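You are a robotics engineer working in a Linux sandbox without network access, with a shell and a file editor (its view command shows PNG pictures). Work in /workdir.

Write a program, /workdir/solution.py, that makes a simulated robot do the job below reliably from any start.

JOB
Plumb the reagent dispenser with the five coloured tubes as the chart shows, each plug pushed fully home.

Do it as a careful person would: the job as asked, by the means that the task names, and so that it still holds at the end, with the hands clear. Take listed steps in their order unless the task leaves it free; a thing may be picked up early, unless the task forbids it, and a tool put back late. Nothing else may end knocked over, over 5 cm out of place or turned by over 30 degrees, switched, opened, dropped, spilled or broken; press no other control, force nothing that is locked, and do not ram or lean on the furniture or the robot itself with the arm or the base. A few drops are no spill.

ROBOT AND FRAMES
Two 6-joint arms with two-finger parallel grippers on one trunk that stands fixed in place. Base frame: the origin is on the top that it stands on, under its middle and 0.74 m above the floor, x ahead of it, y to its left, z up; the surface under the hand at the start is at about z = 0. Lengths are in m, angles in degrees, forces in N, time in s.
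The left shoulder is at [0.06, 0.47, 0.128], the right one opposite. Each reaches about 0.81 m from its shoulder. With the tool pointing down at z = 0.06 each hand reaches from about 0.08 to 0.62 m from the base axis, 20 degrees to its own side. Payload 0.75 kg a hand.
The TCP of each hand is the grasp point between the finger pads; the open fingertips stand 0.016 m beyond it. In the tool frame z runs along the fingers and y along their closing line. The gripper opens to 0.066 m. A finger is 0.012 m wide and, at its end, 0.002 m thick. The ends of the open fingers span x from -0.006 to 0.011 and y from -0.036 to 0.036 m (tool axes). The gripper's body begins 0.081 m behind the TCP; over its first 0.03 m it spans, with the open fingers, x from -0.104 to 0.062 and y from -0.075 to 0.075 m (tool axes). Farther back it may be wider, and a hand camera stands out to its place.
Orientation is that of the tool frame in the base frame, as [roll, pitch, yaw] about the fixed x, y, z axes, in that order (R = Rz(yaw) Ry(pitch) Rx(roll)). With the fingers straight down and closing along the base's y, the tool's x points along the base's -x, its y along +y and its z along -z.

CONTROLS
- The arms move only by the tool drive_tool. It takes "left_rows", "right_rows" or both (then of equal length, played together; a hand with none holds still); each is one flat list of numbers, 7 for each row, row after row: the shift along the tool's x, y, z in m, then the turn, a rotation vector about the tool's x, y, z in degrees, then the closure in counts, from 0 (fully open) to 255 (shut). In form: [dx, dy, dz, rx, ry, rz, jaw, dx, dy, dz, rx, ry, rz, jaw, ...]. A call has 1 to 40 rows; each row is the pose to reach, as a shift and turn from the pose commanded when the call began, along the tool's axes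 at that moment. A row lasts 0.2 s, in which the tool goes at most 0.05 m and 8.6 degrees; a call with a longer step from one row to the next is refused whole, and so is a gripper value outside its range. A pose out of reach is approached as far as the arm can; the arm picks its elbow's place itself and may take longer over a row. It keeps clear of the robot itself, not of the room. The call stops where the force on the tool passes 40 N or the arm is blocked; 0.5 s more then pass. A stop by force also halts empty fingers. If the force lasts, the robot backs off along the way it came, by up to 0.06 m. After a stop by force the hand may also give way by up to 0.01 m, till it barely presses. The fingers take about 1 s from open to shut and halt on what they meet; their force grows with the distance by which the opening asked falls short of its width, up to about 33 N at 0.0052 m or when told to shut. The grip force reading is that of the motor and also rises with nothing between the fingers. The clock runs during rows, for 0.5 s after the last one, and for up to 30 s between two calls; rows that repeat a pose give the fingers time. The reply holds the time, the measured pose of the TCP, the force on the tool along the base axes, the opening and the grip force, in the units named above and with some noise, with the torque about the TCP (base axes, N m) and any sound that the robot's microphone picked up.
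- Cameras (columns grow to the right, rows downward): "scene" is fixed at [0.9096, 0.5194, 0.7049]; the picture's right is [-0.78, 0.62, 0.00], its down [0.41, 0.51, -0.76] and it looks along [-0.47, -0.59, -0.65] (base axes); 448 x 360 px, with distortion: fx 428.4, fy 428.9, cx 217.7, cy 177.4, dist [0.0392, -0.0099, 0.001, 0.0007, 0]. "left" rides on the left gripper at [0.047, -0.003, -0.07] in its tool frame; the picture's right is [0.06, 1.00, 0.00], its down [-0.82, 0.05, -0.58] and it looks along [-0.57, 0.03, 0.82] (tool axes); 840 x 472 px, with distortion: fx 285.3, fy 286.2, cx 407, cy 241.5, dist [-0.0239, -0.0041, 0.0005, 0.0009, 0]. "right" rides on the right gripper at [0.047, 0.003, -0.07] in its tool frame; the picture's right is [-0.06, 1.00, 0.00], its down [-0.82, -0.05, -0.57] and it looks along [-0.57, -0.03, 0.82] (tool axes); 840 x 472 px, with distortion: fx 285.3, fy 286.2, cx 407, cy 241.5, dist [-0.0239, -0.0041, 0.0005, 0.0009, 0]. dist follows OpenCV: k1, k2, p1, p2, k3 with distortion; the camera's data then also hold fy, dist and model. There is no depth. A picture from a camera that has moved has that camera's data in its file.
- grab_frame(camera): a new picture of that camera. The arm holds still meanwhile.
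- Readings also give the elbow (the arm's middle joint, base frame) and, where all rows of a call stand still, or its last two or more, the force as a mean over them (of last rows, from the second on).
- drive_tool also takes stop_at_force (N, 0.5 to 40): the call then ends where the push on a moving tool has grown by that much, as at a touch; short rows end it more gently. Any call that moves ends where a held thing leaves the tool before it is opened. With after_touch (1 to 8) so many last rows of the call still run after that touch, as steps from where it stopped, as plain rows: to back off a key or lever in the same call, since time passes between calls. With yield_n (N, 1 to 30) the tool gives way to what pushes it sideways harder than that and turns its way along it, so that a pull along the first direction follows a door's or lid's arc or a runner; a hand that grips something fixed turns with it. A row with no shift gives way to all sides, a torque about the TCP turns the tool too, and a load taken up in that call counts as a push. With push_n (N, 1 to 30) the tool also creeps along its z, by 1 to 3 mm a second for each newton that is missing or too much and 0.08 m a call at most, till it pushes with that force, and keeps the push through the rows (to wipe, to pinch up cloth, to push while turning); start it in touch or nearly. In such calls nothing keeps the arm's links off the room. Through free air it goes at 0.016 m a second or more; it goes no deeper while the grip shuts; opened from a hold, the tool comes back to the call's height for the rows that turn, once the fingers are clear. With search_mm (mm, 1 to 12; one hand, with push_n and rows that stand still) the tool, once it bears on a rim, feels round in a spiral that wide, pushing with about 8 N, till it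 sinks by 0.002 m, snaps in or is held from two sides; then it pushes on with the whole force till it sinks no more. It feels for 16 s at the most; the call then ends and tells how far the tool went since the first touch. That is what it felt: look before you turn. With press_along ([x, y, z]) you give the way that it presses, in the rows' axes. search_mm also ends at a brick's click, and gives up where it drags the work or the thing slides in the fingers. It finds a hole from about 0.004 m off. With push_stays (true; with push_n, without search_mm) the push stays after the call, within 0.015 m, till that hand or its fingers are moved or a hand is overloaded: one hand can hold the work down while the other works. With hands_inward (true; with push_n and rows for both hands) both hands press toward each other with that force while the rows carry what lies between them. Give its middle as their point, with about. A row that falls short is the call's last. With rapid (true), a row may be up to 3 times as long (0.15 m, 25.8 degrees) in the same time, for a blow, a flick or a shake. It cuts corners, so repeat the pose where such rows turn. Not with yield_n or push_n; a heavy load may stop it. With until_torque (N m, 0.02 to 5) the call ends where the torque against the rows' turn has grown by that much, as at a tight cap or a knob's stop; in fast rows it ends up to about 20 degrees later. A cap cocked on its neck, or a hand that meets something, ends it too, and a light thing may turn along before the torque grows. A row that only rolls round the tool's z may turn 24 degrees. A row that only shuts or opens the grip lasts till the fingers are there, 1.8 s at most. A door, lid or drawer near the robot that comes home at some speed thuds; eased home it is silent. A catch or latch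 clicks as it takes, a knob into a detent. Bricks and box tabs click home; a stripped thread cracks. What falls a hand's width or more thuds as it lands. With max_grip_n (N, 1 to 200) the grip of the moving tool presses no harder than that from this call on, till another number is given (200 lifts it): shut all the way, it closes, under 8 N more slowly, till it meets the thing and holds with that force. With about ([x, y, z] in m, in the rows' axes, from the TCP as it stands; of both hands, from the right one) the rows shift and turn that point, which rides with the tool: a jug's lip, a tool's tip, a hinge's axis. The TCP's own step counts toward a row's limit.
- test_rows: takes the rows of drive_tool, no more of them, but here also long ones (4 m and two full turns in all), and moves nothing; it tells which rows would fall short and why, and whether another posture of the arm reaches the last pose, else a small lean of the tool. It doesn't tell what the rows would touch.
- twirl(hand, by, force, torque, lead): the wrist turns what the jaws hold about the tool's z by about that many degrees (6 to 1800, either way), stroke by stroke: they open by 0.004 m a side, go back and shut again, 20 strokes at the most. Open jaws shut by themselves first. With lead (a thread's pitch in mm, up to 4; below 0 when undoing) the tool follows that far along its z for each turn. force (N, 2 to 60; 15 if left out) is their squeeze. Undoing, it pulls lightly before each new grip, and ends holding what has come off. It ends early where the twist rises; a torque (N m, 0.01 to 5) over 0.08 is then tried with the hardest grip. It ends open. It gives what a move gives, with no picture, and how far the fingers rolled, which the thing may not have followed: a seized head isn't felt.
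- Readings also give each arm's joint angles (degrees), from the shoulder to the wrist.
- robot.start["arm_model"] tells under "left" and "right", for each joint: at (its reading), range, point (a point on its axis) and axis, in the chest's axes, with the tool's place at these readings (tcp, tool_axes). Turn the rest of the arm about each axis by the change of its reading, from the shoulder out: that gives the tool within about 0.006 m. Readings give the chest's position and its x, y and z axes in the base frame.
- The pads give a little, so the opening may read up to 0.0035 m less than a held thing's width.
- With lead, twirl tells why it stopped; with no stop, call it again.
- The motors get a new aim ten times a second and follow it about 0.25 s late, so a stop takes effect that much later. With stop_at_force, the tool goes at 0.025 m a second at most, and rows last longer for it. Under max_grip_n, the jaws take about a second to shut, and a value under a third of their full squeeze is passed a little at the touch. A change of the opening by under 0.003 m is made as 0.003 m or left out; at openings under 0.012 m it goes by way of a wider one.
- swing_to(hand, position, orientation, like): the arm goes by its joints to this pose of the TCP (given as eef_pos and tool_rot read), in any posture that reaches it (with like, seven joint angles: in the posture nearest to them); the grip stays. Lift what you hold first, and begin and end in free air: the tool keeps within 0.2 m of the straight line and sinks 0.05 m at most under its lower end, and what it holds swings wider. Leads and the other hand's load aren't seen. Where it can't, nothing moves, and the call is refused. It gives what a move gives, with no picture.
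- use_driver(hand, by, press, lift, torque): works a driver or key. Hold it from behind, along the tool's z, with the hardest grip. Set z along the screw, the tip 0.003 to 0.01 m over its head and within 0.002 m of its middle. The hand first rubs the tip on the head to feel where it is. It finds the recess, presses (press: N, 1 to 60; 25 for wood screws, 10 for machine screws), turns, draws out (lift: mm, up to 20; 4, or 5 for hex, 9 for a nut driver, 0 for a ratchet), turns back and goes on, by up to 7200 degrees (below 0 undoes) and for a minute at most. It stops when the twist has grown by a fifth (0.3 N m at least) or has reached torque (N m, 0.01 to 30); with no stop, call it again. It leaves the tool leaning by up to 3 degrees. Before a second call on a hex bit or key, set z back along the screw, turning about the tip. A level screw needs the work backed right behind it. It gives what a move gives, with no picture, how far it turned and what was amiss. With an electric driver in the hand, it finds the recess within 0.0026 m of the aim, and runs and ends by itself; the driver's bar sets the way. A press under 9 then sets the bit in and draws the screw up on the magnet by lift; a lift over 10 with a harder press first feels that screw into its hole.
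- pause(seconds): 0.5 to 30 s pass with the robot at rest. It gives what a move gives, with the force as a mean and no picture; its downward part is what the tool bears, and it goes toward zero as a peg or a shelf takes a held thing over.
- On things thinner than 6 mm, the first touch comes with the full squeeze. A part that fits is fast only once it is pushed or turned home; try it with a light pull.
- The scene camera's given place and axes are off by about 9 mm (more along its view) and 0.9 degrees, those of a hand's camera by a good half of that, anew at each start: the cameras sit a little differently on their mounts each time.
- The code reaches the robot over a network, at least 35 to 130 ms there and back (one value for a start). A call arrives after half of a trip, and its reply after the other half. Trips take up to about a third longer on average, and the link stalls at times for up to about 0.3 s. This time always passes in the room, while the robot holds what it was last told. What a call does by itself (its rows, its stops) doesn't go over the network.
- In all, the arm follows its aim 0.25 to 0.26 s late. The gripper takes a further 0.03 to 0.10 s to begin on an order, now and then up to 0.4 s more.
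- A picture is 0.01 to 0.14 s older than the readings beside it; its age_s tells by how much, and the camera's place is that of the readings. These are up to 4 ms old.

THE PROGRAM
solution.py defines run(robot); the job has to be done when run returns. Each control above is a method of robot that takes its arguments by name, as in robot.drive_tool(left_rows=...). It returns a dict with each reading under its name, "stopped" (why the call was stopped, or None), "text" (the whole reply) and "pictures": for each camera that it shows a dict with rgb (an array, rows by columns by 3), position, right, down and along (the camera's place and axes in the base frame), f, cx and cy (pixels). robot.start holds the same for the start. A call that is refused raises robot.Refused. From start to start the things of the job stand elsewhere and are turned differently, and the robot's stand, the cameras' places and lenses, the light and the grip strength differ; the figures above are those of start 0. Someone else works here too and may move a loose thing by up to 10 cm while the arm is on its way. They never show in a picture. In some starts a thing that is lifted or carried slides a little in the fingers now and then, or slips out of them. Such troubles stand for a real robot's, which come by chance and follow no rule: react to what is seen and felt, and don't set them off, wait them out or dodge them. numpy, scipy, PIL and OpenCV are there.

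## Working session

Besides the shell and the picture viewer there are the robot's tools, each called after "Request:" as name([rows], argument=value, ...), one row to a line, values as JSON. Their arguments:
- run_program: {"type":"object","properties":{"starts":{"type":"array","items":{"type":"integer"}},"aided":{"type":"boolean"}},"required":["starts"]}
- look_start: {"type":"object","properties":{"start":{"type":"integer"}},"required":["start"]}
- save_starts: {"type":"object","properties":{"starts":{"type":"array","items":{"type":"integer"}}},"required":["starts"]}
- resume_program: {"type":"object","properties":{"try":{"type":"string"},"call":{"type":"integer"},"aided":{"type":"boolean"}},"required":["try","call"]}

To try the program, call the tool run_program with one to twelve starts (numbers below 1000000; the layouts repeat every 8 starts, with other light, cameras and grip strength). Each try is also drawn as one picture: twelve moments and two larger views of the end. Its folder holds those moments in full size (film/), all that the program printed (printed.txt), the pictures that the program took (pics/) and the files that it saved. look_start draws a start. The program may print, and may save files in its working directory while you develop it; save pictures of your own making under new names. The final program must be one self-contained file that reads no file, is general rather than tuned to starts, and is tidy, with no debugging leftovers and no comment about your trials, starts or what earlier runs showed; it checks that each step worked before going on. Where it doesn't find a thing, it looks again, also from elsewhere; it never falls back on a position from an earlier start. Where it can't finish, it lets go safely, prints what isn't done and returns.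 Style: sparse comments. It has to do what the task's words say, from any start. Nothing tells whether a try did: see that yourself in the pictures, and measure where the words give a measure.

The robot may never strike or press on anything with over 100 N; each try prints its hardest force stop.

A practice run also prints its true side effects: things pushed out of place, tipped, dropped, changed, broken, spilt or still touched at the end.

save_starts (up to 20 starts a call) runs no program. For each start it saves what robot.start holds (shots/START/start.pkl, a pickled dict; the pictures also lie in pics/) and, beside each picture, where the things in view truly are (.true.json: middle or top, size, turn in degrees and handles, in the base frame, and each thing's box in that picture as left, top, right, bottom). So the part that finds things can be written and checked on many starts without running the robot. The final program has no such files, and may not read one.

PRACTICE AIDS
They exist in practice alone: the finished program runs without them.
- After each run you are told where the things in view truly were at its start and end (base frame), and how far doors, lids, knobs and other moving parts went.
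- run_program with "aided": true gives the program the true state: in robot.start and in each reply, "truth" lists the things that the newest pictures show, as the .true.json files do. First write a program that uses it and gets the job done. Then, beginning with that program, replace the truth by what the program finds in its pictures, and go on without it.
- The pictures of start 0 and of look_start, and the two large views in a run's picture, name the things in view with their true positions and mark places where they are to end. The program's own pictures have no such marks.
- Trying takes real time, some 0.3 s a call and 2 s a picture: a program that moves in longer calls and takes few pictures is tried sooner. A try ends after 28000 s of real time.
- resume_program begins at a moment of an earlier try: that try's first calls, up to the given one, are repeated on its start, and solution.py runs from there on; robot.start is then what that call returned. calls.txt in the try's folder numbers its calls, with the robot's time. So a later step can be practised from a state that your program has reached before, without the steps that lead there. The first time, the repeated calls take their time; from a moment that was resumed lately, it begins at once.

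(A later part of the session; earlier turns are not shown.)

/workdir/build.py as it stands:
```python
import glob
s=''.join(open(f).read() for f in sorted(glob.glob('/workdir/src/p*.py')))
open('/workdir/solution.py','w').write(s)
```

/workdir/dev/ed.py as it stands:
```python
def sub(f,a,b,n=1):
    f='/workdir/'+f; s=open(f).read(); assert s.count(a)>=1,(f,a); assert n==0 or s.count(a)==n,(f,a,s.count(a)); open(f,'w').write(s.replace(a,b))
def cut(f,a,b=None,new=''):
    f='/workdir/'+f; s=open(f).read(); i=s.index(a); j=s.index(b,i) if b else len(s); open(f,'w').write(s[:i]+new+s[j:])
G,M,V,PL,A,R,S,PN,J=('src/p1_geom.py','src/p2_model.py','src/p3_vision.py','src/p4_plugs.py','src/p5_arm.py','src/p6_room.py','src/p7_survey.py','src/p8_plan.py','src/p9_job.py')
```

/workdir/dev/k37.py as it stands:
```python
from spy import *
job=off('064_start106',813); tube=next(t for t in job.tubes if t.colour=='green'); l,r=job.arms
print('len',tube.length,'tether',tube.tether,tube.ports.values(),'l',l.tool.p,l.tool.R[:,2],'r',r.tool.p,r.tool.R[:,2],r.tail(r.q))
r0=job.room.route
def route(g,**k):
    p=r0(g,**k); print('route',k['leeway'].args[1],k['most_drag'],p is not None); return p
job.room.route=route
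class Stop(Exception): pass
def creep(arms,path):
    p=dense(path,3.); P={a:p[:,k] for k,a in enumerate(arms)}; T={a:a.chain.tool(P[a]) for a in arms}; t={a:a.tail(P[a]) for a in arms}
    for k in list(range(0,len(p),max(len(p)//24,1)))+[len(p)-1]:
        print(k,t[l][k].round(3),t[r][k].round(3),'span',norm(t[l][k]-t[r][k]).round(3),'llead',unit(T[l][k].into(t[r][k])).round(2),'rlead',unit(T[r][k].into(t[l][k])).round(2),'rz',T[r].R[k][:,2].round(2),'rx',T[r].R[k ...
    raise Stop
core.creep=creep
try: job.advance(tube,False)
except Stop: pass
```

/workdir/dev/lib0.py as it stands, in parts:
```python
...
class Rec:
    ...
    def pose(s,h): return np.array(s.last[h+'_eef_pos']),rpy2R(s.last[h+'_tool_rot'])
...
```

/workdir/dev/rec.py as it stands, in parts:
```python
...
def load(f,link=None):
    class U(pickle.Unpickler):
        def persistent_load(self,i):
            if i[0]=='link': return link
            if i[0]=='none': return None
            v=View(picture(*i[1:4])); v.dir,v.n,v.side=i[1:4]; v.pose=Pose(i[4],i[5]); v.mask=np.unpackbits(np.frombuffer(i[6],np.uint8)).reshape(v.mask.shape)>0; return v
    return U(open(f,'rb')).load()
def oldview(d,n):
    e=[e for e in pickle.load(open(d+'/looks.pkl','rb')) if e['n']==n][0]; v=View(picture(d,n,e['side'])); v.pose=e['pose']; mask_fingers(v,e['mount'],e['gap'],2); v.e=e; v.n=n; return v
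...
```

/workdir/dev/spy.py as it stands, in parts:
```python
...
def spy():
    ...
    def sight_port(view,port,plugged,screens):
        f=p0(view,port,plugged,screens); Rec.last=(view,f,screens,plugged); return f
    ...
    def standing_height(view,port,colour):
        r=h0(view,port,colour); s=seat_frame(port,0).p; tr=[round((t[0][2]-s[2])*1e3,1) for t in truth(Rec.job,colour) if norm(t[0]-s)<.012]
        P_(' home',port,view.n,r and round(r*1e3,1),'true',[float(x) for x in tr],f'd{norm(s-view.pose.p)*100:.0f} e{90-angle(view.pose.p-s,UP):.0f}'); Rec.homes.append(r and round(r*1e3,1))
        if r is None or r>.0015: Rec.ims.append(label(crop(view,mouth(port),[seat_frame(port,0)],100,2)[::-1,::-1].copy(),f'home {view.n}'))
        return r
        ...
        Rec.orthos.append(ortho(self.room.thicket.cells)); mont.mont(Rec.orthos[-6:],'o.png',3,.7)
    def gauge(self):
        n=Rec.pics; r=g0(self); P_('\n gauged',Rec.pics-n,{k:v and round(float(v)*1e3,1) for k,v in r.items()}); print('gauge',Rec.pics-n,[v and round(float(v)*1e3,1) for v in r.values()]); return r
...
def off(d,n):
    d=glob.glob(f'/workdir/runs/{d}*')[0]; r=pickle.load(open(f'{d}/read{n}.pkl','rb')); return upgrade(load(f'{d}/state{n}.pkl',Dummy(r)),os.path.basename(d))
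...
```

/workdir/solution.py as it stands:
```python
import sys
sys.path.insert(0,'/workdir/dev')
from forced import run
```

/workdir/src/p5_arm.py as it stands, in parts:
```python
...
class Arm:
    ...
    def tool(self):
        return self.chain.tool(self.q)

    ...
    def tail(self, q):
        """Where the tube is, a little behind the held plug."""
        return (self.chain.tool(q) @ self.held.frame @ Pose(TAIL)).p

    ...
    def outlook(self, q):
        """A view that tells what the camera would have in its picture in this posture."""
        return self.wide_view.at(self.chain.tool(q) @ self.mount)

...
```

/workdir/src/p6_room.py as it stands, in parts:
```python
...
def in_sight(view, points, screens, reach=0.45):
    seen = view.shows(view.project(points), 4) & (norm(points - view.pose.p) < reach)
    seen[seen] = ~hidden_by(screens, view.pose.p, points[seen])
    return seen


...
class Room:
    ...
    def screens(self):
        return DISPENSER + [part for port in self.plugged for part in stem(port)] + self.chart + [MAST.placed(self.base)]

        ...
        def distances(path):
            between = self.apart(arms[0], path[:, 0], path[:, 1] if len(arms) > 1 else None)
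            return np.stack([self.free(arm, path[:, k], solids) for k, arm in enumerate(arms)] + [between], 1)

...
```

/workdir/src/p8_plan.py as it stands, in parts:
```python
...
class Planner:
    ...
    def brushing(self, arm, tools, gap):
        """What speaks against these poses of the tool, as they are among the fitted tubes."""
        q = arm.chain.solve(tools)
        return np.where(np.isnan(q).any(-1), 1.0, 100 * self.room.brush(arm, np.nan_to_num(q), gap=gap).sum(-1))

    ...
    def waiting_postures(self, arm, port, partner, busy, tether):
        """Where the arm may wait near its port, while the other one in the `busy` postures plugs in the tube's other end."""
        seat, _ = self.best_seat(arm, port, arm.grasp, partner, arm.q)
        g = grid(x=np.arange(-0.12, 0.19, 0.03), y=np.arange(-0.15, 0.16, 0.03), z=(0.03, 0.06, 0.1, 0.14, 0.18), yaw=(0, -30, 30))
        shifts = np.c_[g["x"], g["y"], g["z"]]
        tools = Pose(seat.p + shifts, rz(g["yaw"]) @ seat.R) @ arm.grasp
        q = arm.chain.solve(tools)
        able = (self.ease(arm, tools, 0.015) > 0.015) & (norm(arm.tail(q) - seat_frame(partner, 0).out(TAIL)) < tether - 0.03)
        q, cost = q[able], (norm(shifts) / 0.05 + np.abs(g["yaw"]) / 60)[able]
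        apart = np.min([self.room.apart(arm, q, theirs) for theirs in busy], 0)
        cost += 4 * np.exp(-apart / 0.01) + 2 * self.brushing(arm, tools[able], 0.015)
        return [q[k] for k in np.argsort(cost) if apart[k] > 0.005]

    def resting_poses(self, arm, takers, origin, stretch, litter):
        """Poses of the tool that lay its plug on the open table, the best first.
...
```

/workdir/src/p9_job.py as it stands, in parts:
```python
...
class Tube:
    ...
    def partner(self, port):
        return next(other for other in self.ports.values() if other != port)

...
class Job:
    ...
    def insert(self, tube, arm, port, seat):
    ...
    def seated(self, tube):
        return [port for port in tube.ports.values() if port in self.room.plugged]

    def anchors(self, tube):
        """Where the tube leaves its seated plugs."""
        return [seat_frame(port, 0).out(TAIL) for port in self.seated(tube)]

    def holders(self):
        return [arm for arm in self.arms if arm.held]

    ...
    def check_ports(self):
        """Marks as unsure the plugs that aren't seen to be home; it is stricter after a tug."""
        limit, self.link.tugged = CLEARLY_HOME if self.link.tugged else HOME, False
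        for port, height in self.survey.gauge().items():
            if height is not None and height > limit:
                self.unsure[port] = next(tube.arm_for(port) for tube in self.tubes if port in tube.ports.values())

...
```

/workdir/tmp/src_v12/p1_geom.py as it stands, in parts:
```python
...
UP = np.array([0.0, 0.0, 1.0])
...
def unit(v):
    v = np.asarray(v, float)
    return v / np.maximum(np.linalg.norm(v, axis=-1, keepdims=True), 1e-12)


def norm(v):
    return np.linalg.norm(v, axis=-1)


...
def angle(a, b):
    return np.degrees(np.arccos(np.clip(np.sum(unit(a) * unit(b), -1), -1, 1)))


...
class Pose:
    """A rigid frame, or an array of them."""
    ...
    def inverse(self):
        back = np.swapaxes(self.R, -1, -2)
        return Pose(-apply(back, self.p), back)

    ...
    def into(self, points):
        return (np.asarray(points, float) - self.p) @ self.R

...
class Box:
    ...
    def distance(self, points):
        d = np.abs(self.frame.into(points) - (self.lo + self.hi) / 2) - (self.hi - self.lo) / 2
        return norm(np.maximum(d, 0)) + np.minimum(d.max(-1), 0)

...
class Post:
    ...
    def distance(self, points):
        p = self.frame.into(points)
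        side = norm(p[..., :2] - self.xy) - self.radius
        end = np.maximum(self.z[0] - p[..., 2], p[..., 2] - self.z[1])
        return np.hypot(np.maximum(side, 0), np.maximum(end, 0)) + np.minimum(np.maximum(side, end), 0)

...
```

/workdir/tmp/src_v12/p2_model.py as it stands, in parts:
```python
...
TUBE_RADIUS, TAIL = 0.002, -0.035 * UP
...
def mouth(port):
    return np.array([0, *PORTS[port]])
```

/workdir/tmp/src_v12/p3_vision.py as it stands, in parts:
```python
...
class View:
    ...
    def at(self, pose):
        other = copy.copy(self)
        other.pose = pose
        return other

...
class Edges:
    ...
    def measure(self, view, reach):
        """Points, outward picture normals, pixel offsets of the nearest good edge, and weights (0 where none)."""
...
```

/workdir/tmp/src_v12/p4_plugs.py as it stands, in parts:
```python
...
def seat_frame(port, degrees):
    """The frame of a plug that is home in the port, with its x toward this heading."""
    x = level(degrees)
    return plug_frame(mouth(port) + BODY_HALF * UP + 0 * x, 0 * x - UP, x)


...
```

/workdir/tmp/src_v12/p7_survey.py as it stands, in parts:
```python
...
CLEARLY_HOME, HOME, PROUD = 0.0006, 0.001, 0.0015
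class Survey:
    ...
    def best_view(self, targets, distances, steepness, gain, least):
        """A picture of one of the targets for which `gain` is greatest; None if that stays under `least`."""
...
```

View /workdir/tmp/m.png

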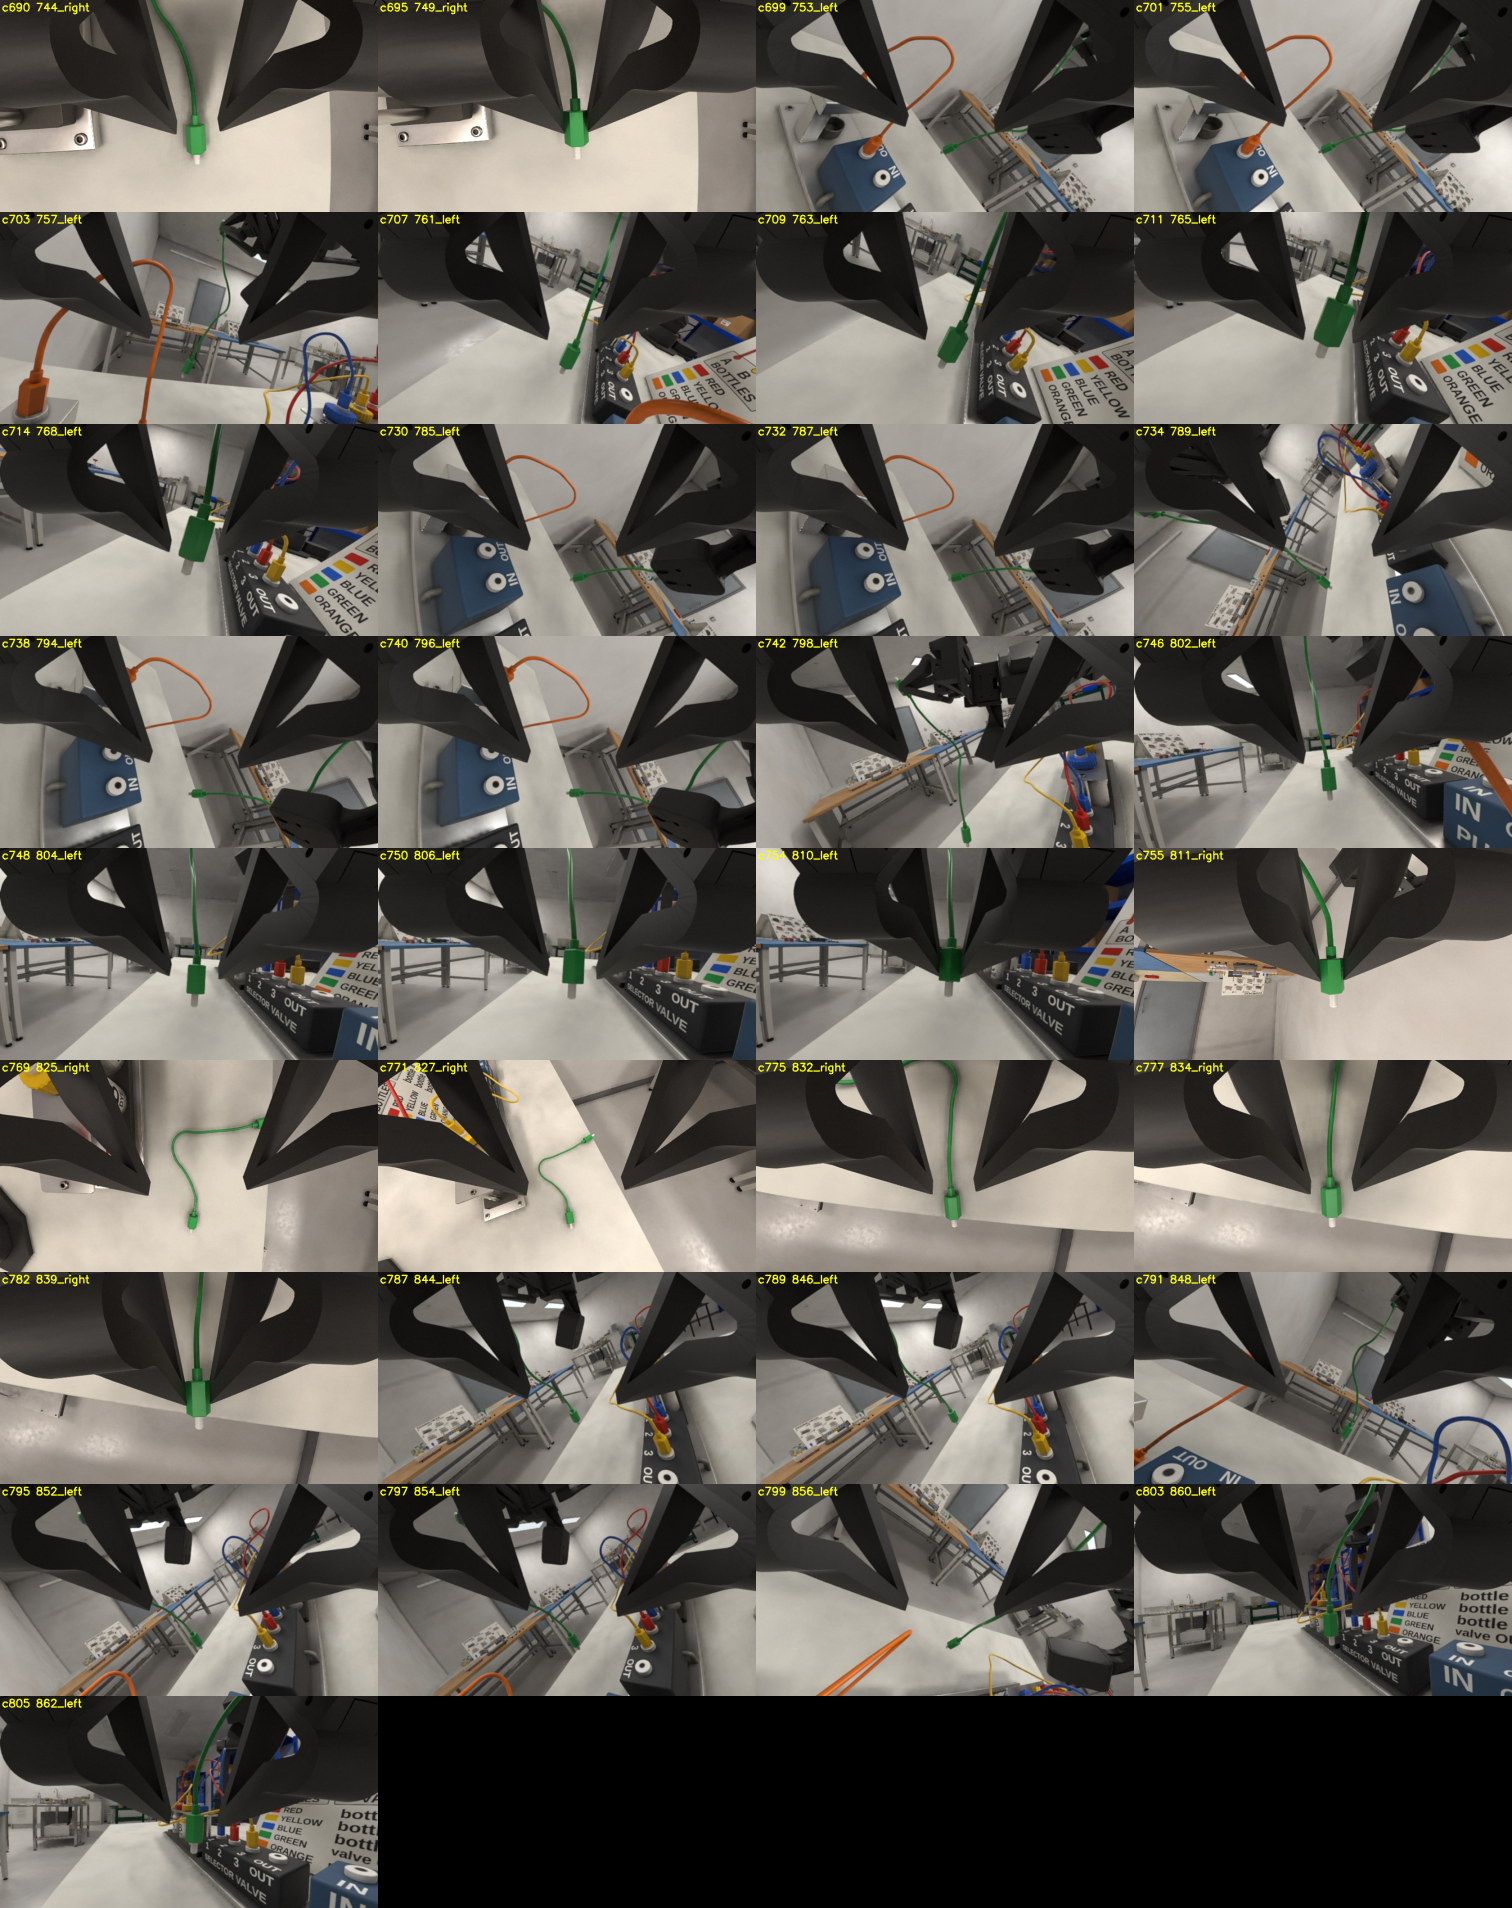

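```bash
cd /workdir/dev; cat rec.py; cat > k38.py <<'E'
from spy import *
rows=[]
for D in sorted(glob.glob('/workdir/runs/06[0134]_*')):
    if not os.path.exists(D+'/log.txt'): continue
    d=os.path.basename(D); txt=open(D+'/log.txt').read(); prev=None
    for m in re.finditer(r"## call (\d+) \S+ \S+ (\w+) seated \[(.*?)\] held \[(.*?)\]",txt):
        if prev and prev[3]=='' and ',' in prev[4] and m[3] and ',' not in m[3] and m[4]:
            job=off(d,int(m[1])); tube=next(t for t in job.tubes if t.colour==m[2]); arm=job.holders()[0]; a=job.anchors(tube)[0]
            lead=unit(arm.tool.into(a)); rows.append((d,m[1],m[2],m[3],arm.side[0],lead.round(2),round(norm(arm.tail(arm.q)-a)-tube.tether,3),(arm.tool.p-mouth(tube.partner(job.seated(tube)[0]))).round(2)))
        prev=m
print(len(rows))
for r in sorted(rows,key=lambda r:r[5][2])[:25]: print(*r)
print(np.percentile([r[5][0] for r in rows],[10,50,75,90,97]),np.percentile([-r[5][2] for r in rows],[10,50,75,90,97]))
E
python k38.py; grep -n "def standing_height" -A45 ../src/p4_plugs.py; grep -n "def sight_port" -A25 ../src/*.py
```

```text
"""dev harness: logs looks, saves state at checkpoints"""
from draw import *
import mont,os,traceback,core
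D6=np.array([1e3,1e3,1e3,57.3,57.3,57.3])
class Rec:
    cap=1300; troubles=0; most=12; calls=0; looks=[]; t0=time.process_time()
def patch(robot,shot=None,calls=0):
    Rec.calls=calls; Rec.looks=[]; Rec.pics=0
    if shot is not None:
        if robot.start.get('pictures'): open('skip','w')
        z=pickle.load(open(shot,'rb')); pickle.dump(z,open('start.pkl','wb')); robot.start['pictures']=z['pictures']; robot.start['arm_model']=z['arm_model']
    if hasattr(Link,'_call'): return
    Link._call=Link.call; Arm._look=Arm.look
    def call(self,name,**k):
        if Rec.calls>=Rec.cap: raise RuntimeError('cap')
        Rec.calls+=1; Rec.pics+=name=='grab_frame'; return self._call(name,**k)
    def look(self):
        v=self._look(); v.n=Rec.pics; v.side=self.side
        Rec.looks.append(dict(n=Rec.pics,call=Rec.calls,side=self.side,pose=v.pose,mount=self.mount,gap=self.gap,q=self.q,truth=self.link.readings.get('truth'))); pickle.dump(Rec.looks,open('looks.pkl','wb')); return v
    Link.call=call; Arm.look=look
class P(pickle.Pickler):
    def persistent_id(self,o):
        if isinstance(o,Link): return ('link',)
        if isinstance(o,View): return ('view',getattr(o,'dir',os.getcwd()),getattr(o,'n',None),getattr(o,'side',None),o.pose.p.tolist(),o.pose.R.tolist(),np.packbits(o.mask).tobytes()) if hasattr(o,'n') else ('none',)
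def save(obj,name=None): P(open(name or f'state{Rec.calls}.pkl','wb')).dump(obj)
def picture(d,n,side):
    fs=sorted((x for x in glob.glob(d+'/pics/*.png') if '/000_' not in x),key=lambda x:int(os.path.basename(x).split('_')[0]))
    if os.path.exists(d+'/skip'): fs=fs[1:]
    f=fs[n-1][:-4]; assert f.endswith(side),(f,side); j=json.load(open(f+'.json')); j=j.get('camera',j); j['rgb']=cv2.imread(f+'.png')[...,::-1]; return j
def load(f,link=None):
    class U(pickle.Unpickler):
        def persistent_load(self,i):
            if i[0]=='link': return link
            if i[0]=='none': return None
            v=View(picture(*i[1:4])); v.dir,v.n,v.side=i[1:4]; v.pose=Pose(i[4],i[5]); v.mask=np.unpackbits(np.frombuffer(i[6],np.uint8)).reshape(v.mask.shape)>0; return v
    return U(open(f,'rb')).load()
def oldview(d,n):
    e=[e for e in pickle.load(open(d+'/looks.pkl','rb')) if e['n']==n][0]; v=View(picture(d,n,e['side'])); v.pose=e['pose']; mask_fingers(v,e['mount'],e['gap'],2); v.e=e; v.n=n; return v
def crop(v,P,frames=(),half=90,scale=3):
    im=canvas(v,scale)
    for f in frames: dots(im,v,f.out(np.r_[hexagon(BODY_HALF),hexagon(-BODY_HALF),[[0,0,NOSE.z[1]],[0,0,SLEEVE.z[0]]]]),scale=scale)
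    u=(v.project(P)*scale).astype(int).clip(0,[im.shape[1],im.shape[0]]); h=half*scale
    return cv2.copyMakeBorder(im,h,h,h,h,0)[u[1]:u[1]+2*h,u[0]:u[0]+2*h].copy()
71
064_start106 887 green 'valve OUT' r [ 0.71  0.49 -0.51] -0.049 [ 0.13 -0.06  0.07]
064_start106 1056 green 'valve OUT' r [ 0.58  0.8  -0.15] -0.054 [ 0.12 -0.07  0.08]
064_start108 790 green 'pump IN' l [-0.14 -0.99 -0.02] -0.107 [0.06 0.04 0.05]
061_start80 615 yellow 'valve 3' r [0.28 0.96 0.05] -0.104 [-0.01  0.    0.05]
063_start103 701 yellow 'valve 3' r [ 0.29 -0.96  0.06] -0.105 [0.01 0.   0.05]
064_start109 643 yellow 'valve 3' r [0.3  0.95 0.06] -0.105 [-0.    0.    0.05]
060_start80 591 yellow 'valve 3' r [0.3  0.95 0.07] -0.102 [-0.01 -0.    0.05]
063_start96 562 yellow 'valve 3' r [0.21 0.96 0.18] -0.109 [-0.01 -0.    0.05]
063_start98 480 yellow 'valve 3' r [0.18 0.97 0.18] -0.111 [-0.   -0.    0.05]
063_start101 517 yellow 'valve 3' r [0.19 0.96 0.2 ] -0.108 [-0.01 -0.    0.05]
063_start99 504 yellow 'valve 3' r [0.19 0.96 0.2 ] -0.106 [-0.   -0.    0.05]
063_start99 679 green 'valve OUT' r [ 0.23 -0.95  0.22] -0.108 [-0.06 -0.03  0.06]
063_start100 515 yellow 'valve 3' r [0.13 0.96 0.24] -0.115 [-0.   -0.    0.05]
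064_start109 805 green 'valve OUT' r [ 0.53 -0.81  0.25] -0.098 [-0.04 -0.    0.09]
063_start95 620 yellow 'valve 3' r [0.09 0.95 0.29] -0.104 [-0.03 -0.    0.05]
064_start105 772 yellow 'valve 3' r [0.14 0.95 0.29] -0.11 [-0.04  0.    0.05]
064_start110 822 yellow 'valve 3' r [0.09 0.95 0.31] -0.104 [-0.   -0.    0.05]
064_start104 641 yellow 'valve 3' r [0.06 0.94 0.33] -0.108 [-0.01 -0.    0.05]
064_start106 137 orange 'nozzle' r [-0.66  0.66  0.36] -0.134 [-0.01 -0.    0.05]
064_start104 143 orange 'nozzle' r [-0.67  0.65  0.37] -0.133 [-0.01 -0.    0.05]
064_start109 482 orange 'nozzle' r [-0.64  0.64  0.41] -0.146 [-0.01 -0.01  0.05]
064_start107 181 orange 'nozzle' r [-0.88  0.12  0.45] -0.138 [-0.   -0.01  0.05]
064_start108 625 yellow 'valve 3' r [-0.05  0.89  0.46] -0.1 [-0.03 -0.    0.05]
064_start108 129 orange 'nozzle' r [-0.85  0.16  0.5 ] -0.134 [ 0.   -0.01  0.05]
063_start95 108 orange 'nozzle' r [-0.8  -0.3   0.52] -0.142 [ 0.   -0.01  0.05]
[-0.8   -0.22   0.11   0.29   0.529] [-0.96  -0.59  -0.345 -0.18   0.013]
241:def standing_height(view, port, colour):
242-    """How far the plug in the port is from being home, or None if the picture shows none there."""
243-    seat = seat_frame(port, heading(view.pose.p - mouth(port)))
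244-    centres = seat.p + 0.001 * np.arange(10)[:, None] * UP
245-    scores = plug_scores(view, colour, centres, -UP[None])
246-    fit = refine_any_roll([view], colour, Pose(centres[np.argmax(scores)], seat.R), (0.0003, 0.0003, 0.003), (3, 3, 20))
247-    # A plug may lean a little in its bore, which shows least in the height of its top.
248-    top = fit_frame([view], lambda eye: [part.only(part.points[:, 2] < -0.98 * BODY_HALF) for part in plug_edges(eye, colour, True)],
249-                    plug_frame(fit.frame.p, -UP, fit.frame.R[:, 0]), fit.frame.p, spread((0.0003, 0.0003, 0.003), 0.01), (2, 2, 1.5))
250-    return top.frame.p[2] - seat.p[2] if scores.max() > 0.3 and fit.share > 0.3 else None
251-
252-
253-def crossings(view, screens):
254-    """For each two colours, how many pixels show the first between two stretches of the second, down on the table."""
255-    g = grid(heading=np.arange(0, 180, 12), metres=(0.006, 0.009, 0.013))
256-    steps, counts = level(g["heading"]) * g["metres"][:, None], collections.Counter()
257-    for upper in COLOURS:
258-        uv = np.argwhere((view.layer(upper) > 0.6) & ~view.mask)[:, ::-1]
259-        if len(uv):
260-            places = view.on_level(uv, 0.006)
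261-            places = places[(BENCH.distance(places) < 0) & (norm(places - view.pose.p) < 0.45)]
262-            places = places[~hidden_by(screens, view.pose.p, places)]
263-            ahead, behind = (view.project(places[:, None] + sign * steps) for sign in (-1, 1))
264-            for lower in COLOURS:
265-                between = (sample(view.layer(lower), ahead) > 0.6) & (sample(view.layer(lower), behind) > 0.6)
266-                counts[upper, lower] += (upper != lower) * int(between.any(1).sum())
267-    return counts
../src/p3_vision.py:361:def sight_port(view, port, plugged, screens):
../src/p3_vision.py-362-    """The camera's pose as a nearby port and its surroundings show it."""
../src/p3_vision.py-363-    def outline(radius):
../src/p3_vision.py-364-        return lambda eye: [g.only(norm(g.points - mouth(port)) < radius) for g in dispenser_edges(eye, plugged, screens)]
../src/p3_vision.py-365-
../src/p3_vision.py-366-    rough = fit_frame([view], outline(1.0), Pose(), view.pose.p, spread(0.002, 0.5), (10, 8, 5, 3, 2)).frame
../src/p3_vision.py-367-    return fit_frame([view], outline(0.028), rough, rough.out(mouth(port)), spread(0.0005, 0.05), (3, 2, 2)).as_camera(view.pose)
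../src/p3_vision.py-368-
../src/p3_vision.py-369-
../src/p3_vision.py-370-def finger_outline(gap, sign, upper=1.0, lower=1.0):
../src/p3_vision.py-371-    """A finger's silhouette for its hand's camera: upper edge, tip and lower edge, as three pairs of points."""
../src/p3_vision.py-372-    top, bottom, outside = np.array([[0.00753, 0.00067, 0.0172], [-0.00271, 0.00067, 0.0172], [0.00753, 0.00208, 0.0172]])
../src/p3_vision.py-373-    lines = [(outside + upper * np.array([0.00815, 0.01931, -0.0422]), outside), (top, bottom),
../src/p3_vision.py-374-             (bottom, bottom + lower * np.array([-0.01517, 0.00416, -0.0422]))]
../src/p3_vision.py-375-    return (np.array(lines) + [0, gap / 2, 0]) * [1, sign, 1]
../src/p3_vision.py-376-
../src/p3_vision.py-377-
../src/p3_vision.py-378-def finger_edges(gap):
../src/p3_vision.py-379-    groups = []
../src/p3_vision.py-380-    for sign in (-1, 1):
../src/p3_vision.py-381-        for a, b in finger_outline(gap, sign):
../src/p3_vision.py-382-            points = np.linspace(a, b, int(norm(b - a) / 0.0015) + 4)[2:-2]
../src/p3_vision.py-383-            groups.append(Edges(points, np.tile(unit(b - a), (len(points), 1)), (0, sign * (gap / 2 + 0.003), 0), WHITE, -1))
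../src/p3_vision.py-384-    return groups
../src/p3_vision.py-385-
../src/p3_vision.py-386-
```

```bash
cd /workdir/dev; cat > k39.py <<'E'
from spy import *
import sys
rows=[]
for d in sys.argv[1:]:
    D=f'/workdir/runs/{d}'; txt=open(D+'/log.txt').read()
    ns=eval(re.findall(r'traced (\[.*?\])',txt)[4]); n=max(int(x) for x in re.findall(r'## call (\d+)',txt.split('gauged')[0])); job=off(d,n)
    plugged={p:t.colour for t in job.tubes for p in t.ports.values()}; job.room.plugged=plugged; screens=job.room.screens()
    for k in ns:
        v=oldview(D,k)
        for port in plugged:
            middle=seat_frame(port,0).p; toward=v.pose.p-middle; front=middle+.012*unit(toward*[1,1,0])+np.array([[-.008],[.008]])*UP
            if in_sight(v,front,screens,.33).all() and angle(toward,UP)>25:
                h=standing_height(v.at(sight_port(v,port,plugged,[]).frame),port,plugged[port])
                rows.append((d,k,port,norm(toward),90-angle(toward,UP),np.nan if h is None else h*1e3))
pickle.dump(rows,open(f'../tmp/k39_{sys.argv[1]}.pkl','wb'))
E
(python k39.py 064_start104 064_start105 064_start108 064_start106 063_start95 063_start96 &  python k39.py 064_start109 064_start110 063_start98 063_start99 063_start100 063_start103; wait); python - <<'E'
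import pickle,glob,numpy as np
rows=sum((pickle.load(open(f,'rb')) for f in glob.glob('/workdir/tmp/k39_*.pkl')),[])
A=np.array([r[3:] for r in rows]); print(len(A))
for dl,dh in ((0,.22),(.22,.27),(.27,.34)):
    for el,eh in ((-10,20),(20,35),(35,50),(50,66)):
        m=(A[:,0]>dl)&(A[:,0]<=dh)&(A[:,1]>el)&(A[:,1]<=eh); h=A[m,2]
        if m.any(): print(dl,dh,el,eh,m.sum(),'nan',np.isnan(h).sum(),np.nanpercentile(h,[0,10,50,90,100]).round(1))
print([r for r in rows if np.isnan(r[5])])
E
```

```text
174
0 0.22 20 35 4 nan 0 [-0.4 -0.3  0.1  0.4  0.4]
0 0.22 35 50 3 nan 0 [-0.6 -0.6 -0.4 -0.3 -0.2]
0 0.22 50 66 4 nan 1 [-0.7 -0.6  0.   0.3  0.4]
0.22 0.27 20 35 5 nan 0 [-0.  -0.   0.   0.3  0.3]
0.22 0.27 35 50 9 nan 0 [-1.2 -0.8 -0.4  0.3  0.7]
0.22 0.27 50 66 13 nan 0 [-1.7 -1.3 -0.4  0.1  2.1]
0.27 0.34 20 35 8 nan 0 [-1.2 -1.  -0.6 -0.1 -0. ]
0.27 0.34 35 50 57 nan 3 [-2.4 -1.6 -0.7  0.   2.4]
0.27 0.34 50 66 71 nan 1 [-1.8 -1.2 -0.   0.9  1.5]
[('063_start98', 167, 'bottle C', np.float64(0.32537317714681996), np.float64(38.753125855853675), nan), ('064_start106', 226, 'pump OUT', np.float64(0.31795508656081345), np.float64(46.67162965336521), nan), ('064_start106', 229, 'bottle C', np.float64(0.16234171092826175), np.float64(58.75816397102253), nan), ('064_start106', 230, 'bottle C', np.float64(0.3096742425816093), np.float64(62.80502139135002), nan), ('063_start95', 142, 'bottle C', np.float64(0.3275126849340968), np.float64(38.34534712362332), nan)]
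```

```bash
cd /workdir; python - <<'E'
import sys
sys.path.insert(0,'/workdir/dev')
from ed import *
cut(S,'    def gauge(self):',None,'''    def measure(self, ports, distances, steepest, doubt):
        """How high at least the plugs stand in these ports, for those that can be seen from so near and so low down."""
        readings, eyes, screens = {port: [] for port in ports}, collections.defaultdict(list), self.room.screens()

        def worth(view, port):
            middle = seat_frame(port, 0).p
            toward = view.pose.p - middle
            front = middle + 0.012 * unit(toward * [1, 1, 0]) + np.array([[-0.008], [0.008]]) * UP
            new = all(angle(toward, eye - middle) > 20 for eye in eyes[port])
            plain = self.room.thicket.distance(np.linspace(middle + 0.035 * unit(toward), view.pose.p, 15)).min() > 0.003
            along_row = abs(toward[1]) > 2 * abs(toward[0])
            seen = in_sight(view, front, screens, distances[1] + 0.01).all() and angle(toward, UP) > 88 - steepest
            return new * seen * (1.3 - 0.38 * norm(toward) / distances[1] - 0.6 * (along_row or not plain))

        tries = collections.Counter()
        while pending := [port for port, heights in readings.items() if tries[port] < 4 and len(heights) < 3 and not 0 < len(heights) == sum(h < CLEARLY_HOME for h in heights)]:
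            tries[pending[0]] += 1
            view = self.best_view([seat_frame(pending[0], 0).p], distances, (0, steepest),
                                  lambda outlook: worth(outlook, pending[0]) and sum(worth(outlook, port) for port in pending), 0.1)
            for port in [port for port in pending if view is not None and worth(view, port)]:
                eyes[port].append(view.pose.p)
                height = standing_height(view.at(sight_port(view, port, self.room.plugged, []).frame), port, self.room.plugged[port])
                # No plug can be lower than home: such a reading has mistaken the collar's rim for its foot.
                if height is None or height > -PROUD - doubt:
                    readings[port].append(np.inf if height is None else height - doubt)
        return {port: np.median(heights) for port, heights in readings.items() if heights}

    def gauge(self):
        """How high the plugs stand in their ports: seen from close by, or else more roughly from farther off."""
        heights = self.measure(self.room.plugged, (0.12, 0.19), 30, 0)
        return {**heights, **self.measure([port for port in self.room.plugged if port not in heights], (0.17, 0.29), 55, 0.0015)}
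''')
sub(J,'if height is not None and height > limit:','if height > limit:')
sub(PN,'''        cost += 4 * np.exp(-apart / 0.01) + 2 * self.brushing(arm, tools[able], 0.015)
''','''        cost += 4 * np.exp(-apart / 0.01) + 2 * self.brushing(arm, tools[able], 0.015)
        # A tube that leads back past the hand can hook over the gripper's body.
        cost += 15 * (-unit((tools[able].inverse() @ seat_frame(partner, 0) @ Pose(TAIL)).p)[:, 2] - 0.1).clip(0)
''')
E
cd dev; python k37.py; grep -n "^class Pose" -A50 ../src/p1_geom.py | head -70
```

```text
len 0.28082 tether 0.2024462342531596 dict_values(['valve OUT', 'pump IN']) l [0.1086 0.0344 0.1133] [-0.3794 -0.7477 -0.545 ] r [0.1052 0.0598 0.3631] [0.8314 0.4925 0.2572] [0.1065 0.0606 0.3372]
route (0.15, 0.3) 0.0005 True
0 [0.106 0.031 0.137] [0.107 0.061 0.337] span 0.202 llead [-0.78 -0.03 -0.62] rlead [-0.94  0.11 -0.31] rz [0.83 0.49 0.26] rx [-0.22 -0.13  0.97] [  59.   30.   69. -128.   37.  -53.] brush 0.0
4 [0.107 0.038 0.178] [0.066 0.049 0.336] span 0.164 llead [-0.87 -0.2  -0.45] rlead [-0.99  0.07 -0.08] rz [0.82 0.51 0.25] rx [-0.27 -0.04  0.96] [  63.   24.   79. -128.   41.  -57.] brush 0.0
8 [0.125 0.048 0.282] [0.066 0.004 0.37 ] span 0.115 llead [-0.99 -0.14 -0.01] rlead [-0.94 -0.19  0.29] rz [0.87 0.39 0.29] rx [-0.3  -0.03  0.95] [  63.   18.   83. -123.   47.  -63.] brush 0.0
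12 [0.146 0.056 0.346] [ 0.071 -0.022  0.426] span 0.135 llead [-0.97 -0.23  0.1 ] rlead [-0.9  -0.24  0.37] rz [0.88 0.31 0.36] rx [-0.3  -0.21  0.93] [  61.   14.   80. -121.   48.  -58.] brush 0.0
16 [0.167 0.066 0.381] [ 0.063 -0.035  0.48 ] span 0.176 llead [-0.92 -0.38 -0.02] rlead [-0.93 -0.07  0.35] rz [0.85 0.29 0.43] rx [-0.29 -0.42  0.86] [  61.   12.   77. -123.   47.  -49.] brush 0.0
20 [0.152 0.047 0.443] [ 0.052 -0.07   0.543] span 0.184 llead [-0.92 -0.4   0.01] rlead [-0.97 -0.07  0.24] rz [0.83 0.21 0.52] rx [-0.34 -0.54  0.77] [  60.    7.   74. -123.   48.  -46.] brush 0.0
24 [0.114 0.027 0.521] [ 0.036 -0.118  0.604] span 0.185 llead [-0.86 -0.44  0.24] rlead [-0.97 -0.21  0.12] rz [0.8  0.11 0.59] rx [-0.41 -0.61  0.67] [  59.    3.   71. -123.   50.  -47.] brush 0.0
28 [0.128 0.026 0.514] [ 0.041 -0.114  0.584] span 0.179 llead [-0.75 -0.64  0.17] rlead [-0.96 -0.04  0.27] rz [0.86 0.14 0.49] rx [-0.23 -0.75  0.61] [  59.    2.   73. -114.   48.  -40.] brush 0.0
32 [0.138 0.025 0.508] [ 0.043 -0.11   0.565] span 0.175 llead [-0.6  -0.79  0.11] rlead [-0.9   0.1   0.42] rz [0.91 0.17 0.38] rx [-0.05 -0.86  0.5 ] [  59.    0.   75. -106.   46.  -32.] brush 0.0
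36 [0.146 0.024 0.501] [ 0.042 -0.106  0.547] span 0.172 llead [-0.43 -0.9   0.04] rlead [-0.8   0.2   0.56] rz [0.94 0.21 0.28] rx [ 0.11 -0.93  0.34] [ 59.  -1.  77. -97.  44. -25.] brush 0.0
40 [0.15  0.023 0.494] [ 0.04  -0.101  0.531] span 0.17 llead [-0.25 -0.97 -0.02] rlead [-0.68  0.26  0.69] rz [0.95 0.26 0.17] rx [ 0.23 -0.96  0.15] [ 59.  -2.  79. -89.  43. -18.] brush 0.0
44 [0.148 0.017 0.47 ] [ 0.038 -0.1    0.512] span 0.167 llead [-0.18 -0.98 -0.08] rlead [-0.59  0.32  0.74] rz [0.96 0.28 0.07] rx [ 0.28 -0.96 -0.06] [ 59.  -3.  80. -80.  43. -11.] brush 0.0
48 [0.145 0.012 0.446] [ 0.034 -0.099  0.493] span 0.164 llead [-0.11 -0.98 -0.13] rlead [-0.49  0.35  0.8 ] rz [ 0.95  0.31 -0.04] rx [ 0.28 -0.92 -0.26] [ 59.  -4.  82. -72.  43.  -5.] brush 0.0
52 [0.138 0.007 0.422] [ 0.029 -0.098  0.474] span 0.16 llead [-0.05 -0.98 -0.17] rlead [-0.4   0.35  0.85] rz [ 0.93  0.34 -0.15] rx [ 0.24 -0.86 -0.46] [ 59.  -5.  84. -64.  43.   2.] brush 0.0
56 [ 0.123 -0.001  0.396] [ 0.024 -0.097  0.456] span 0.151 llead [-0.04 -0.98 -0.19] rlead [-0.32  0.35  0.88] rz [ 0.9   0.37 -0.24] rx [ 0.15 -0.77 -0.61] [ 59.  -5.  85. -55.  44.   8.] brush 0.0
60 [ 0.09  -0.013  0.366] [ 0.02  -0.094  0.44 ] span 0.13 llead [-0.17 -0.97 -0.17] rlead [-0.21  0.45  0.87] rz [ 0.86  0.39 -0.34] rx [ 0.04 -0.7  -0.71] [ 59.  -5.  85. -47.  45.  10.] brush 0.0
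64 [ 0.055 -0.02   0.336] [ 0.014 -0.09   0.424] span 0.12 llead [-0.35 -0.93 -0.14] rlead [-0.04  0.55  0.83] rz [ 0.8   0.42 -0.42] rx [-0.08 -0.63 -0.78] [ 59.  -5.  85. -38.  46.  13.] brush 0.0
68 [ 0.035 -0.018  0.301] [ 0.01  -0.083  0.402] span 0.122 llead [-0.44 -0.88 -0.17] rlead [0.13 0.56 0.82] rz [ 0.75  0.44 -0.49] rx [-0.19 -0.56 -0.8 ] [ 59.  -4.  86. -33.  46.  18.] brush 0.0
72 [0.059 0.004 0.246] [ 0.014 -0.066  0.353] span 0.136 llead [-0.34 -0.89 -0.3 ] rlead [0.09 0.45 0.89] rz [ 0.75  0.43 -0.5 ] rx [-0.21 -0.56 -0.8 ] [ 60.  -2.  91. -39.  41.  26.] brush 0.0
76 [0.074 0.029 0.19 ] [ 0.013 -0.053  0.303] span 0.152 llead [-0.24 -0.9  -0.37] rlead [0.02 0.37 0.93] rz [ 0.73  0.43 -0.53] rx [-0.23 -0.57 -0.79] [ 61.   1.  97. -44.  36.  35.] brush 0.0
80 [0.064 0.036 0.168] [ 0.001 -0.047  0.271] span 0.147 llead [-0.28 -0.88 -0.39] rlead [-0.04  0.35  0.94] rz [ 0.72  0.42 -0.55] rx [-0.29 -0.53 -0.8 ] [ 63.   3. 100. -49.  35.  46.] brush 0.002
84 [0.047 0.036 0.158] [-0.013 -0.045  0.247] span 0.134 llead [-0.35 -0.86 -0.39] rlead [-0.11  0.34  0.93] rz [ 0.72  0.41 -0.56] rx [-0.35 -0.48 -0.8 ] [ 65.   3. 104. -53.  35.  57.] brush 0.011
88 [0.032 0.037 0.15 ] [-0.028 -0.045  0.223] span 0.124 llead [-0.4  -0.84 -0.36] rlead [-0.21  0.34  0.92] rz [ 0.71  0.41 -0.57] rx [-0.41 -0.42 -0.81] [ 67.   4. 107. -57.  35.  69.] brush 0.006
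92 [0.016 0.037 0.145] [-0.044 -0.046  0.2  ] span 0.116 llead [-0.44 -0.84 -0.32] rlead [-0.33  0.35  0.88] rz [ 0.7   0.4  -0.58] rx [-0.46 -0.36 -0.81] [ 70.   5. 110. -62.  35.  80.] brush 0.0
96 [0.    0.036 0.141] [-0.06  -0.048  0.178] span 0.11 llead [-0.46 -0.85 -0.25] rlead [-0.45  0.37  0.81] rz [ 0.7   0.4  -0.59] rx [-0.51 -0.3  -0.81] [ 72.   6. 114. -66.  36.  91.] brush 0.0
96 [0.    0.036 0.141] [-0.06  -0.048  0.178] span 0.11 llead [-0.46 -0.85 -0.25] rlead [-0.45  0.37  0.81] rz [ 0.7   0.4  -0.59] rx [-0.51 -0.3  -0.81] [ 72.   6. 114. -66.  36.  91.] brush 0.0
105:class Pose:
106-    """A rigid frame, or an array of them."""
107-
108-    def __init__(self, p=(0, 0, 0), R=np.eye(3)):
109-        self.p, self.R = np.asarray(p, float), np.asarray(R, float)
110-
111-    def __matmul__(self, other):
112-        return Pose(self.p + apply(self.R, other.p), self.R @ other.R)
113-
114-    def __getitem__(self, index):
115-        return Pose(self.p[index], self.R[index])
116-
117-    def inverse(self):
118-        back = np.swapaxes(self.R, -1, -2)
119-        return Pose(-apply(back, self.p), back)
120-
121-    def out(self, points):
122-        return self.p + np.asarray(points, float) @ self.R.T
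123-
124-    def into(self, points):
125-        return (np.asarray(points, float) - self.p) @ self.R
126-
127-    def shifted(self, v):
128-        return Pose(self.p + v, self.R)
129-
130-    def back(self, metres):
131-        return Pose(self.p - metres * self.R[..., 2], self.R)
132-
133-    def nudged(self, step):
134-        return Pose(self.p + step[:3], turn(step[3:6]) @ self.R)
135-
136-    def step_to(self, other):
137-        return np.r_[other.p - self.p, turn_vector(other.R @ self.R.T)]
138-
139-    def line_to(self, other, shift=0.01, degrees=3.0):
140-        step = self.step_to(other)
141-        count = int(np.ceil(max(norm(step[:3]) / shift, np.degrees(norm(step[3:])) / degrees, 1)))
142-        part = np.arange(1, count + 1)[:, None] / count
143-        return Pose(self.p + part * step[:3], turn(part * step[3:]) @ self.R)
144-
145-
146-class Box:
147-    def __init__(self, x, y, z, frame=Pose()):
148-        self.lo, self.hi = np.array([x, y, z], float).T
149-        self.frame = frame
150-
151-    def placed(self, frame):
152-        return Box(*zip(self.lo, self.hi), frame @ self.frame)
153-
154-    def distance(self, points):
155-        d = np.abs(self.frame.into(points) - (self.lo + self.hi) / 2) - (self.hi - self.lo) / 2
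```

```bash
cd /workdir/dev; cat > k40.py <<'E'
from spy import *
job=off('064_start106',1137); s=job.survey; s.make_way=lambda a:None; n=[0]
def view(arm,postures):
    t=time.time(); ok=job.room.route({arm:postures[0]}) is not None; v=arm.outlook(postures[0]); print(' view',arm.side,v.pose.p.round(2),ok); return v if ok else None
s.view=view
class F: pass
def sp(view,port,*a): f=F(); f.frame=view.pose; print('  ',port,norm(view.pose.p-mouth(port)).round(2),round(90-angle(view.pose.p-seat_frame(port,0).p,UP))); return f
core.sight_port=sp; core.standing_height=lambda v,port,c: None if port=='pump OUT' else 0.
t=time.time(); print(s.gauge(),time.time()-t)
E
python k40.py; cd ..; python build.py; wc -l solution.py; cat dev/lint.py 2>/dev/null | head -30; ls dev | tr '\n' ' '
```

```text
 view right [-0.08  0.08  0.17] True
   nozzle 0.18 18
 view left [0.15 0.26 0.11] True
   pump OUT 0.19 9
 view right [-0.14 -0.15  0.16] True
   valve 1 0.19 28
   bottle C 0.15 11
   valve 2 0.21 25
   bottle B 0.17 9
 view right [-0.13 -0.31  0.17] True
   bottle A 0.14 17
 view right [-0.13 -0.    0.16] True
   pump IN 0.19 26
 view right [-0.13 -0.05  0.18] True
   valve 3 0.18 37
   valve OUT 0.2 34
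{'nozzle': np.float64(0.0), 'pump OUT': np.float64(inf), 'valve 1': np.float64(0.0), 'bottle C': np.float64(0.0), 'valve 2': np.float64(0.0), 'bottle A': np.float64(0.0), 'bottle B': np.float64(0.0), 'pump IN': np.float64(0.0), 'valve 3': np.float64(-0.0015), 'valve OUT': np.float64(-0.0015)} 7.8127593994140625
2642 solution.py
__pycache__ ba0.py ba1.pkl ba1.py ba2.pkl ba2.py ba2_starts.pkl bycall.py cam.py ch1.py collect.py core.py draw.py e1.py e10.py e11.py e12.py e13.py e14.py e15.py e16.py e2.py e3.py e4.py e5.py e6.py e7.py e8.py e9.py ed.py fits.pkl forced.py fr2.py fs.pkl fs.py fs2.py full.py full2.py h0.py h1.py h2.py h3.py h4.py h5.py h6.py h7.py h8.py held.pkl k1.py k10.py k11.py k12.py k13.py k14.py k15.py k16.py k17.py k18.py k19.py k2.py k20.py k21.py k22.py k23.py k24.py k25.py k26.py k27.py k28.py k29.py k3.py k30.py k31.py k32.py k33.py k34.py k35.py k36.py k37.py k38.py k39.py k4.py k40.py k5.py k6.py k7.py k8.py k9.py ke.py ke2.py kin.py lab.py last3.py lay.py lg.py lib0.py mont.py mv.py pics.py pics2.py plot.py r1.py r2.py r3.py r4.py r5.py r6.py r7.py reach.py rec.py spy.py t1.py t10.py t11.py t12.py t13.py t14.py t15.py t16.py t17.py t18.py t19.py t2.py t20.py t21.py t22.py t23.py t24.py t25.py t26.py t27.py t28.py t29.py t3.py t30.py t31.py t32.py t33.py t34.py t35.py t36.py t37.py t38.py t4.py t5.py t6.py t7.py t8.py t9.py tl.py 
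```

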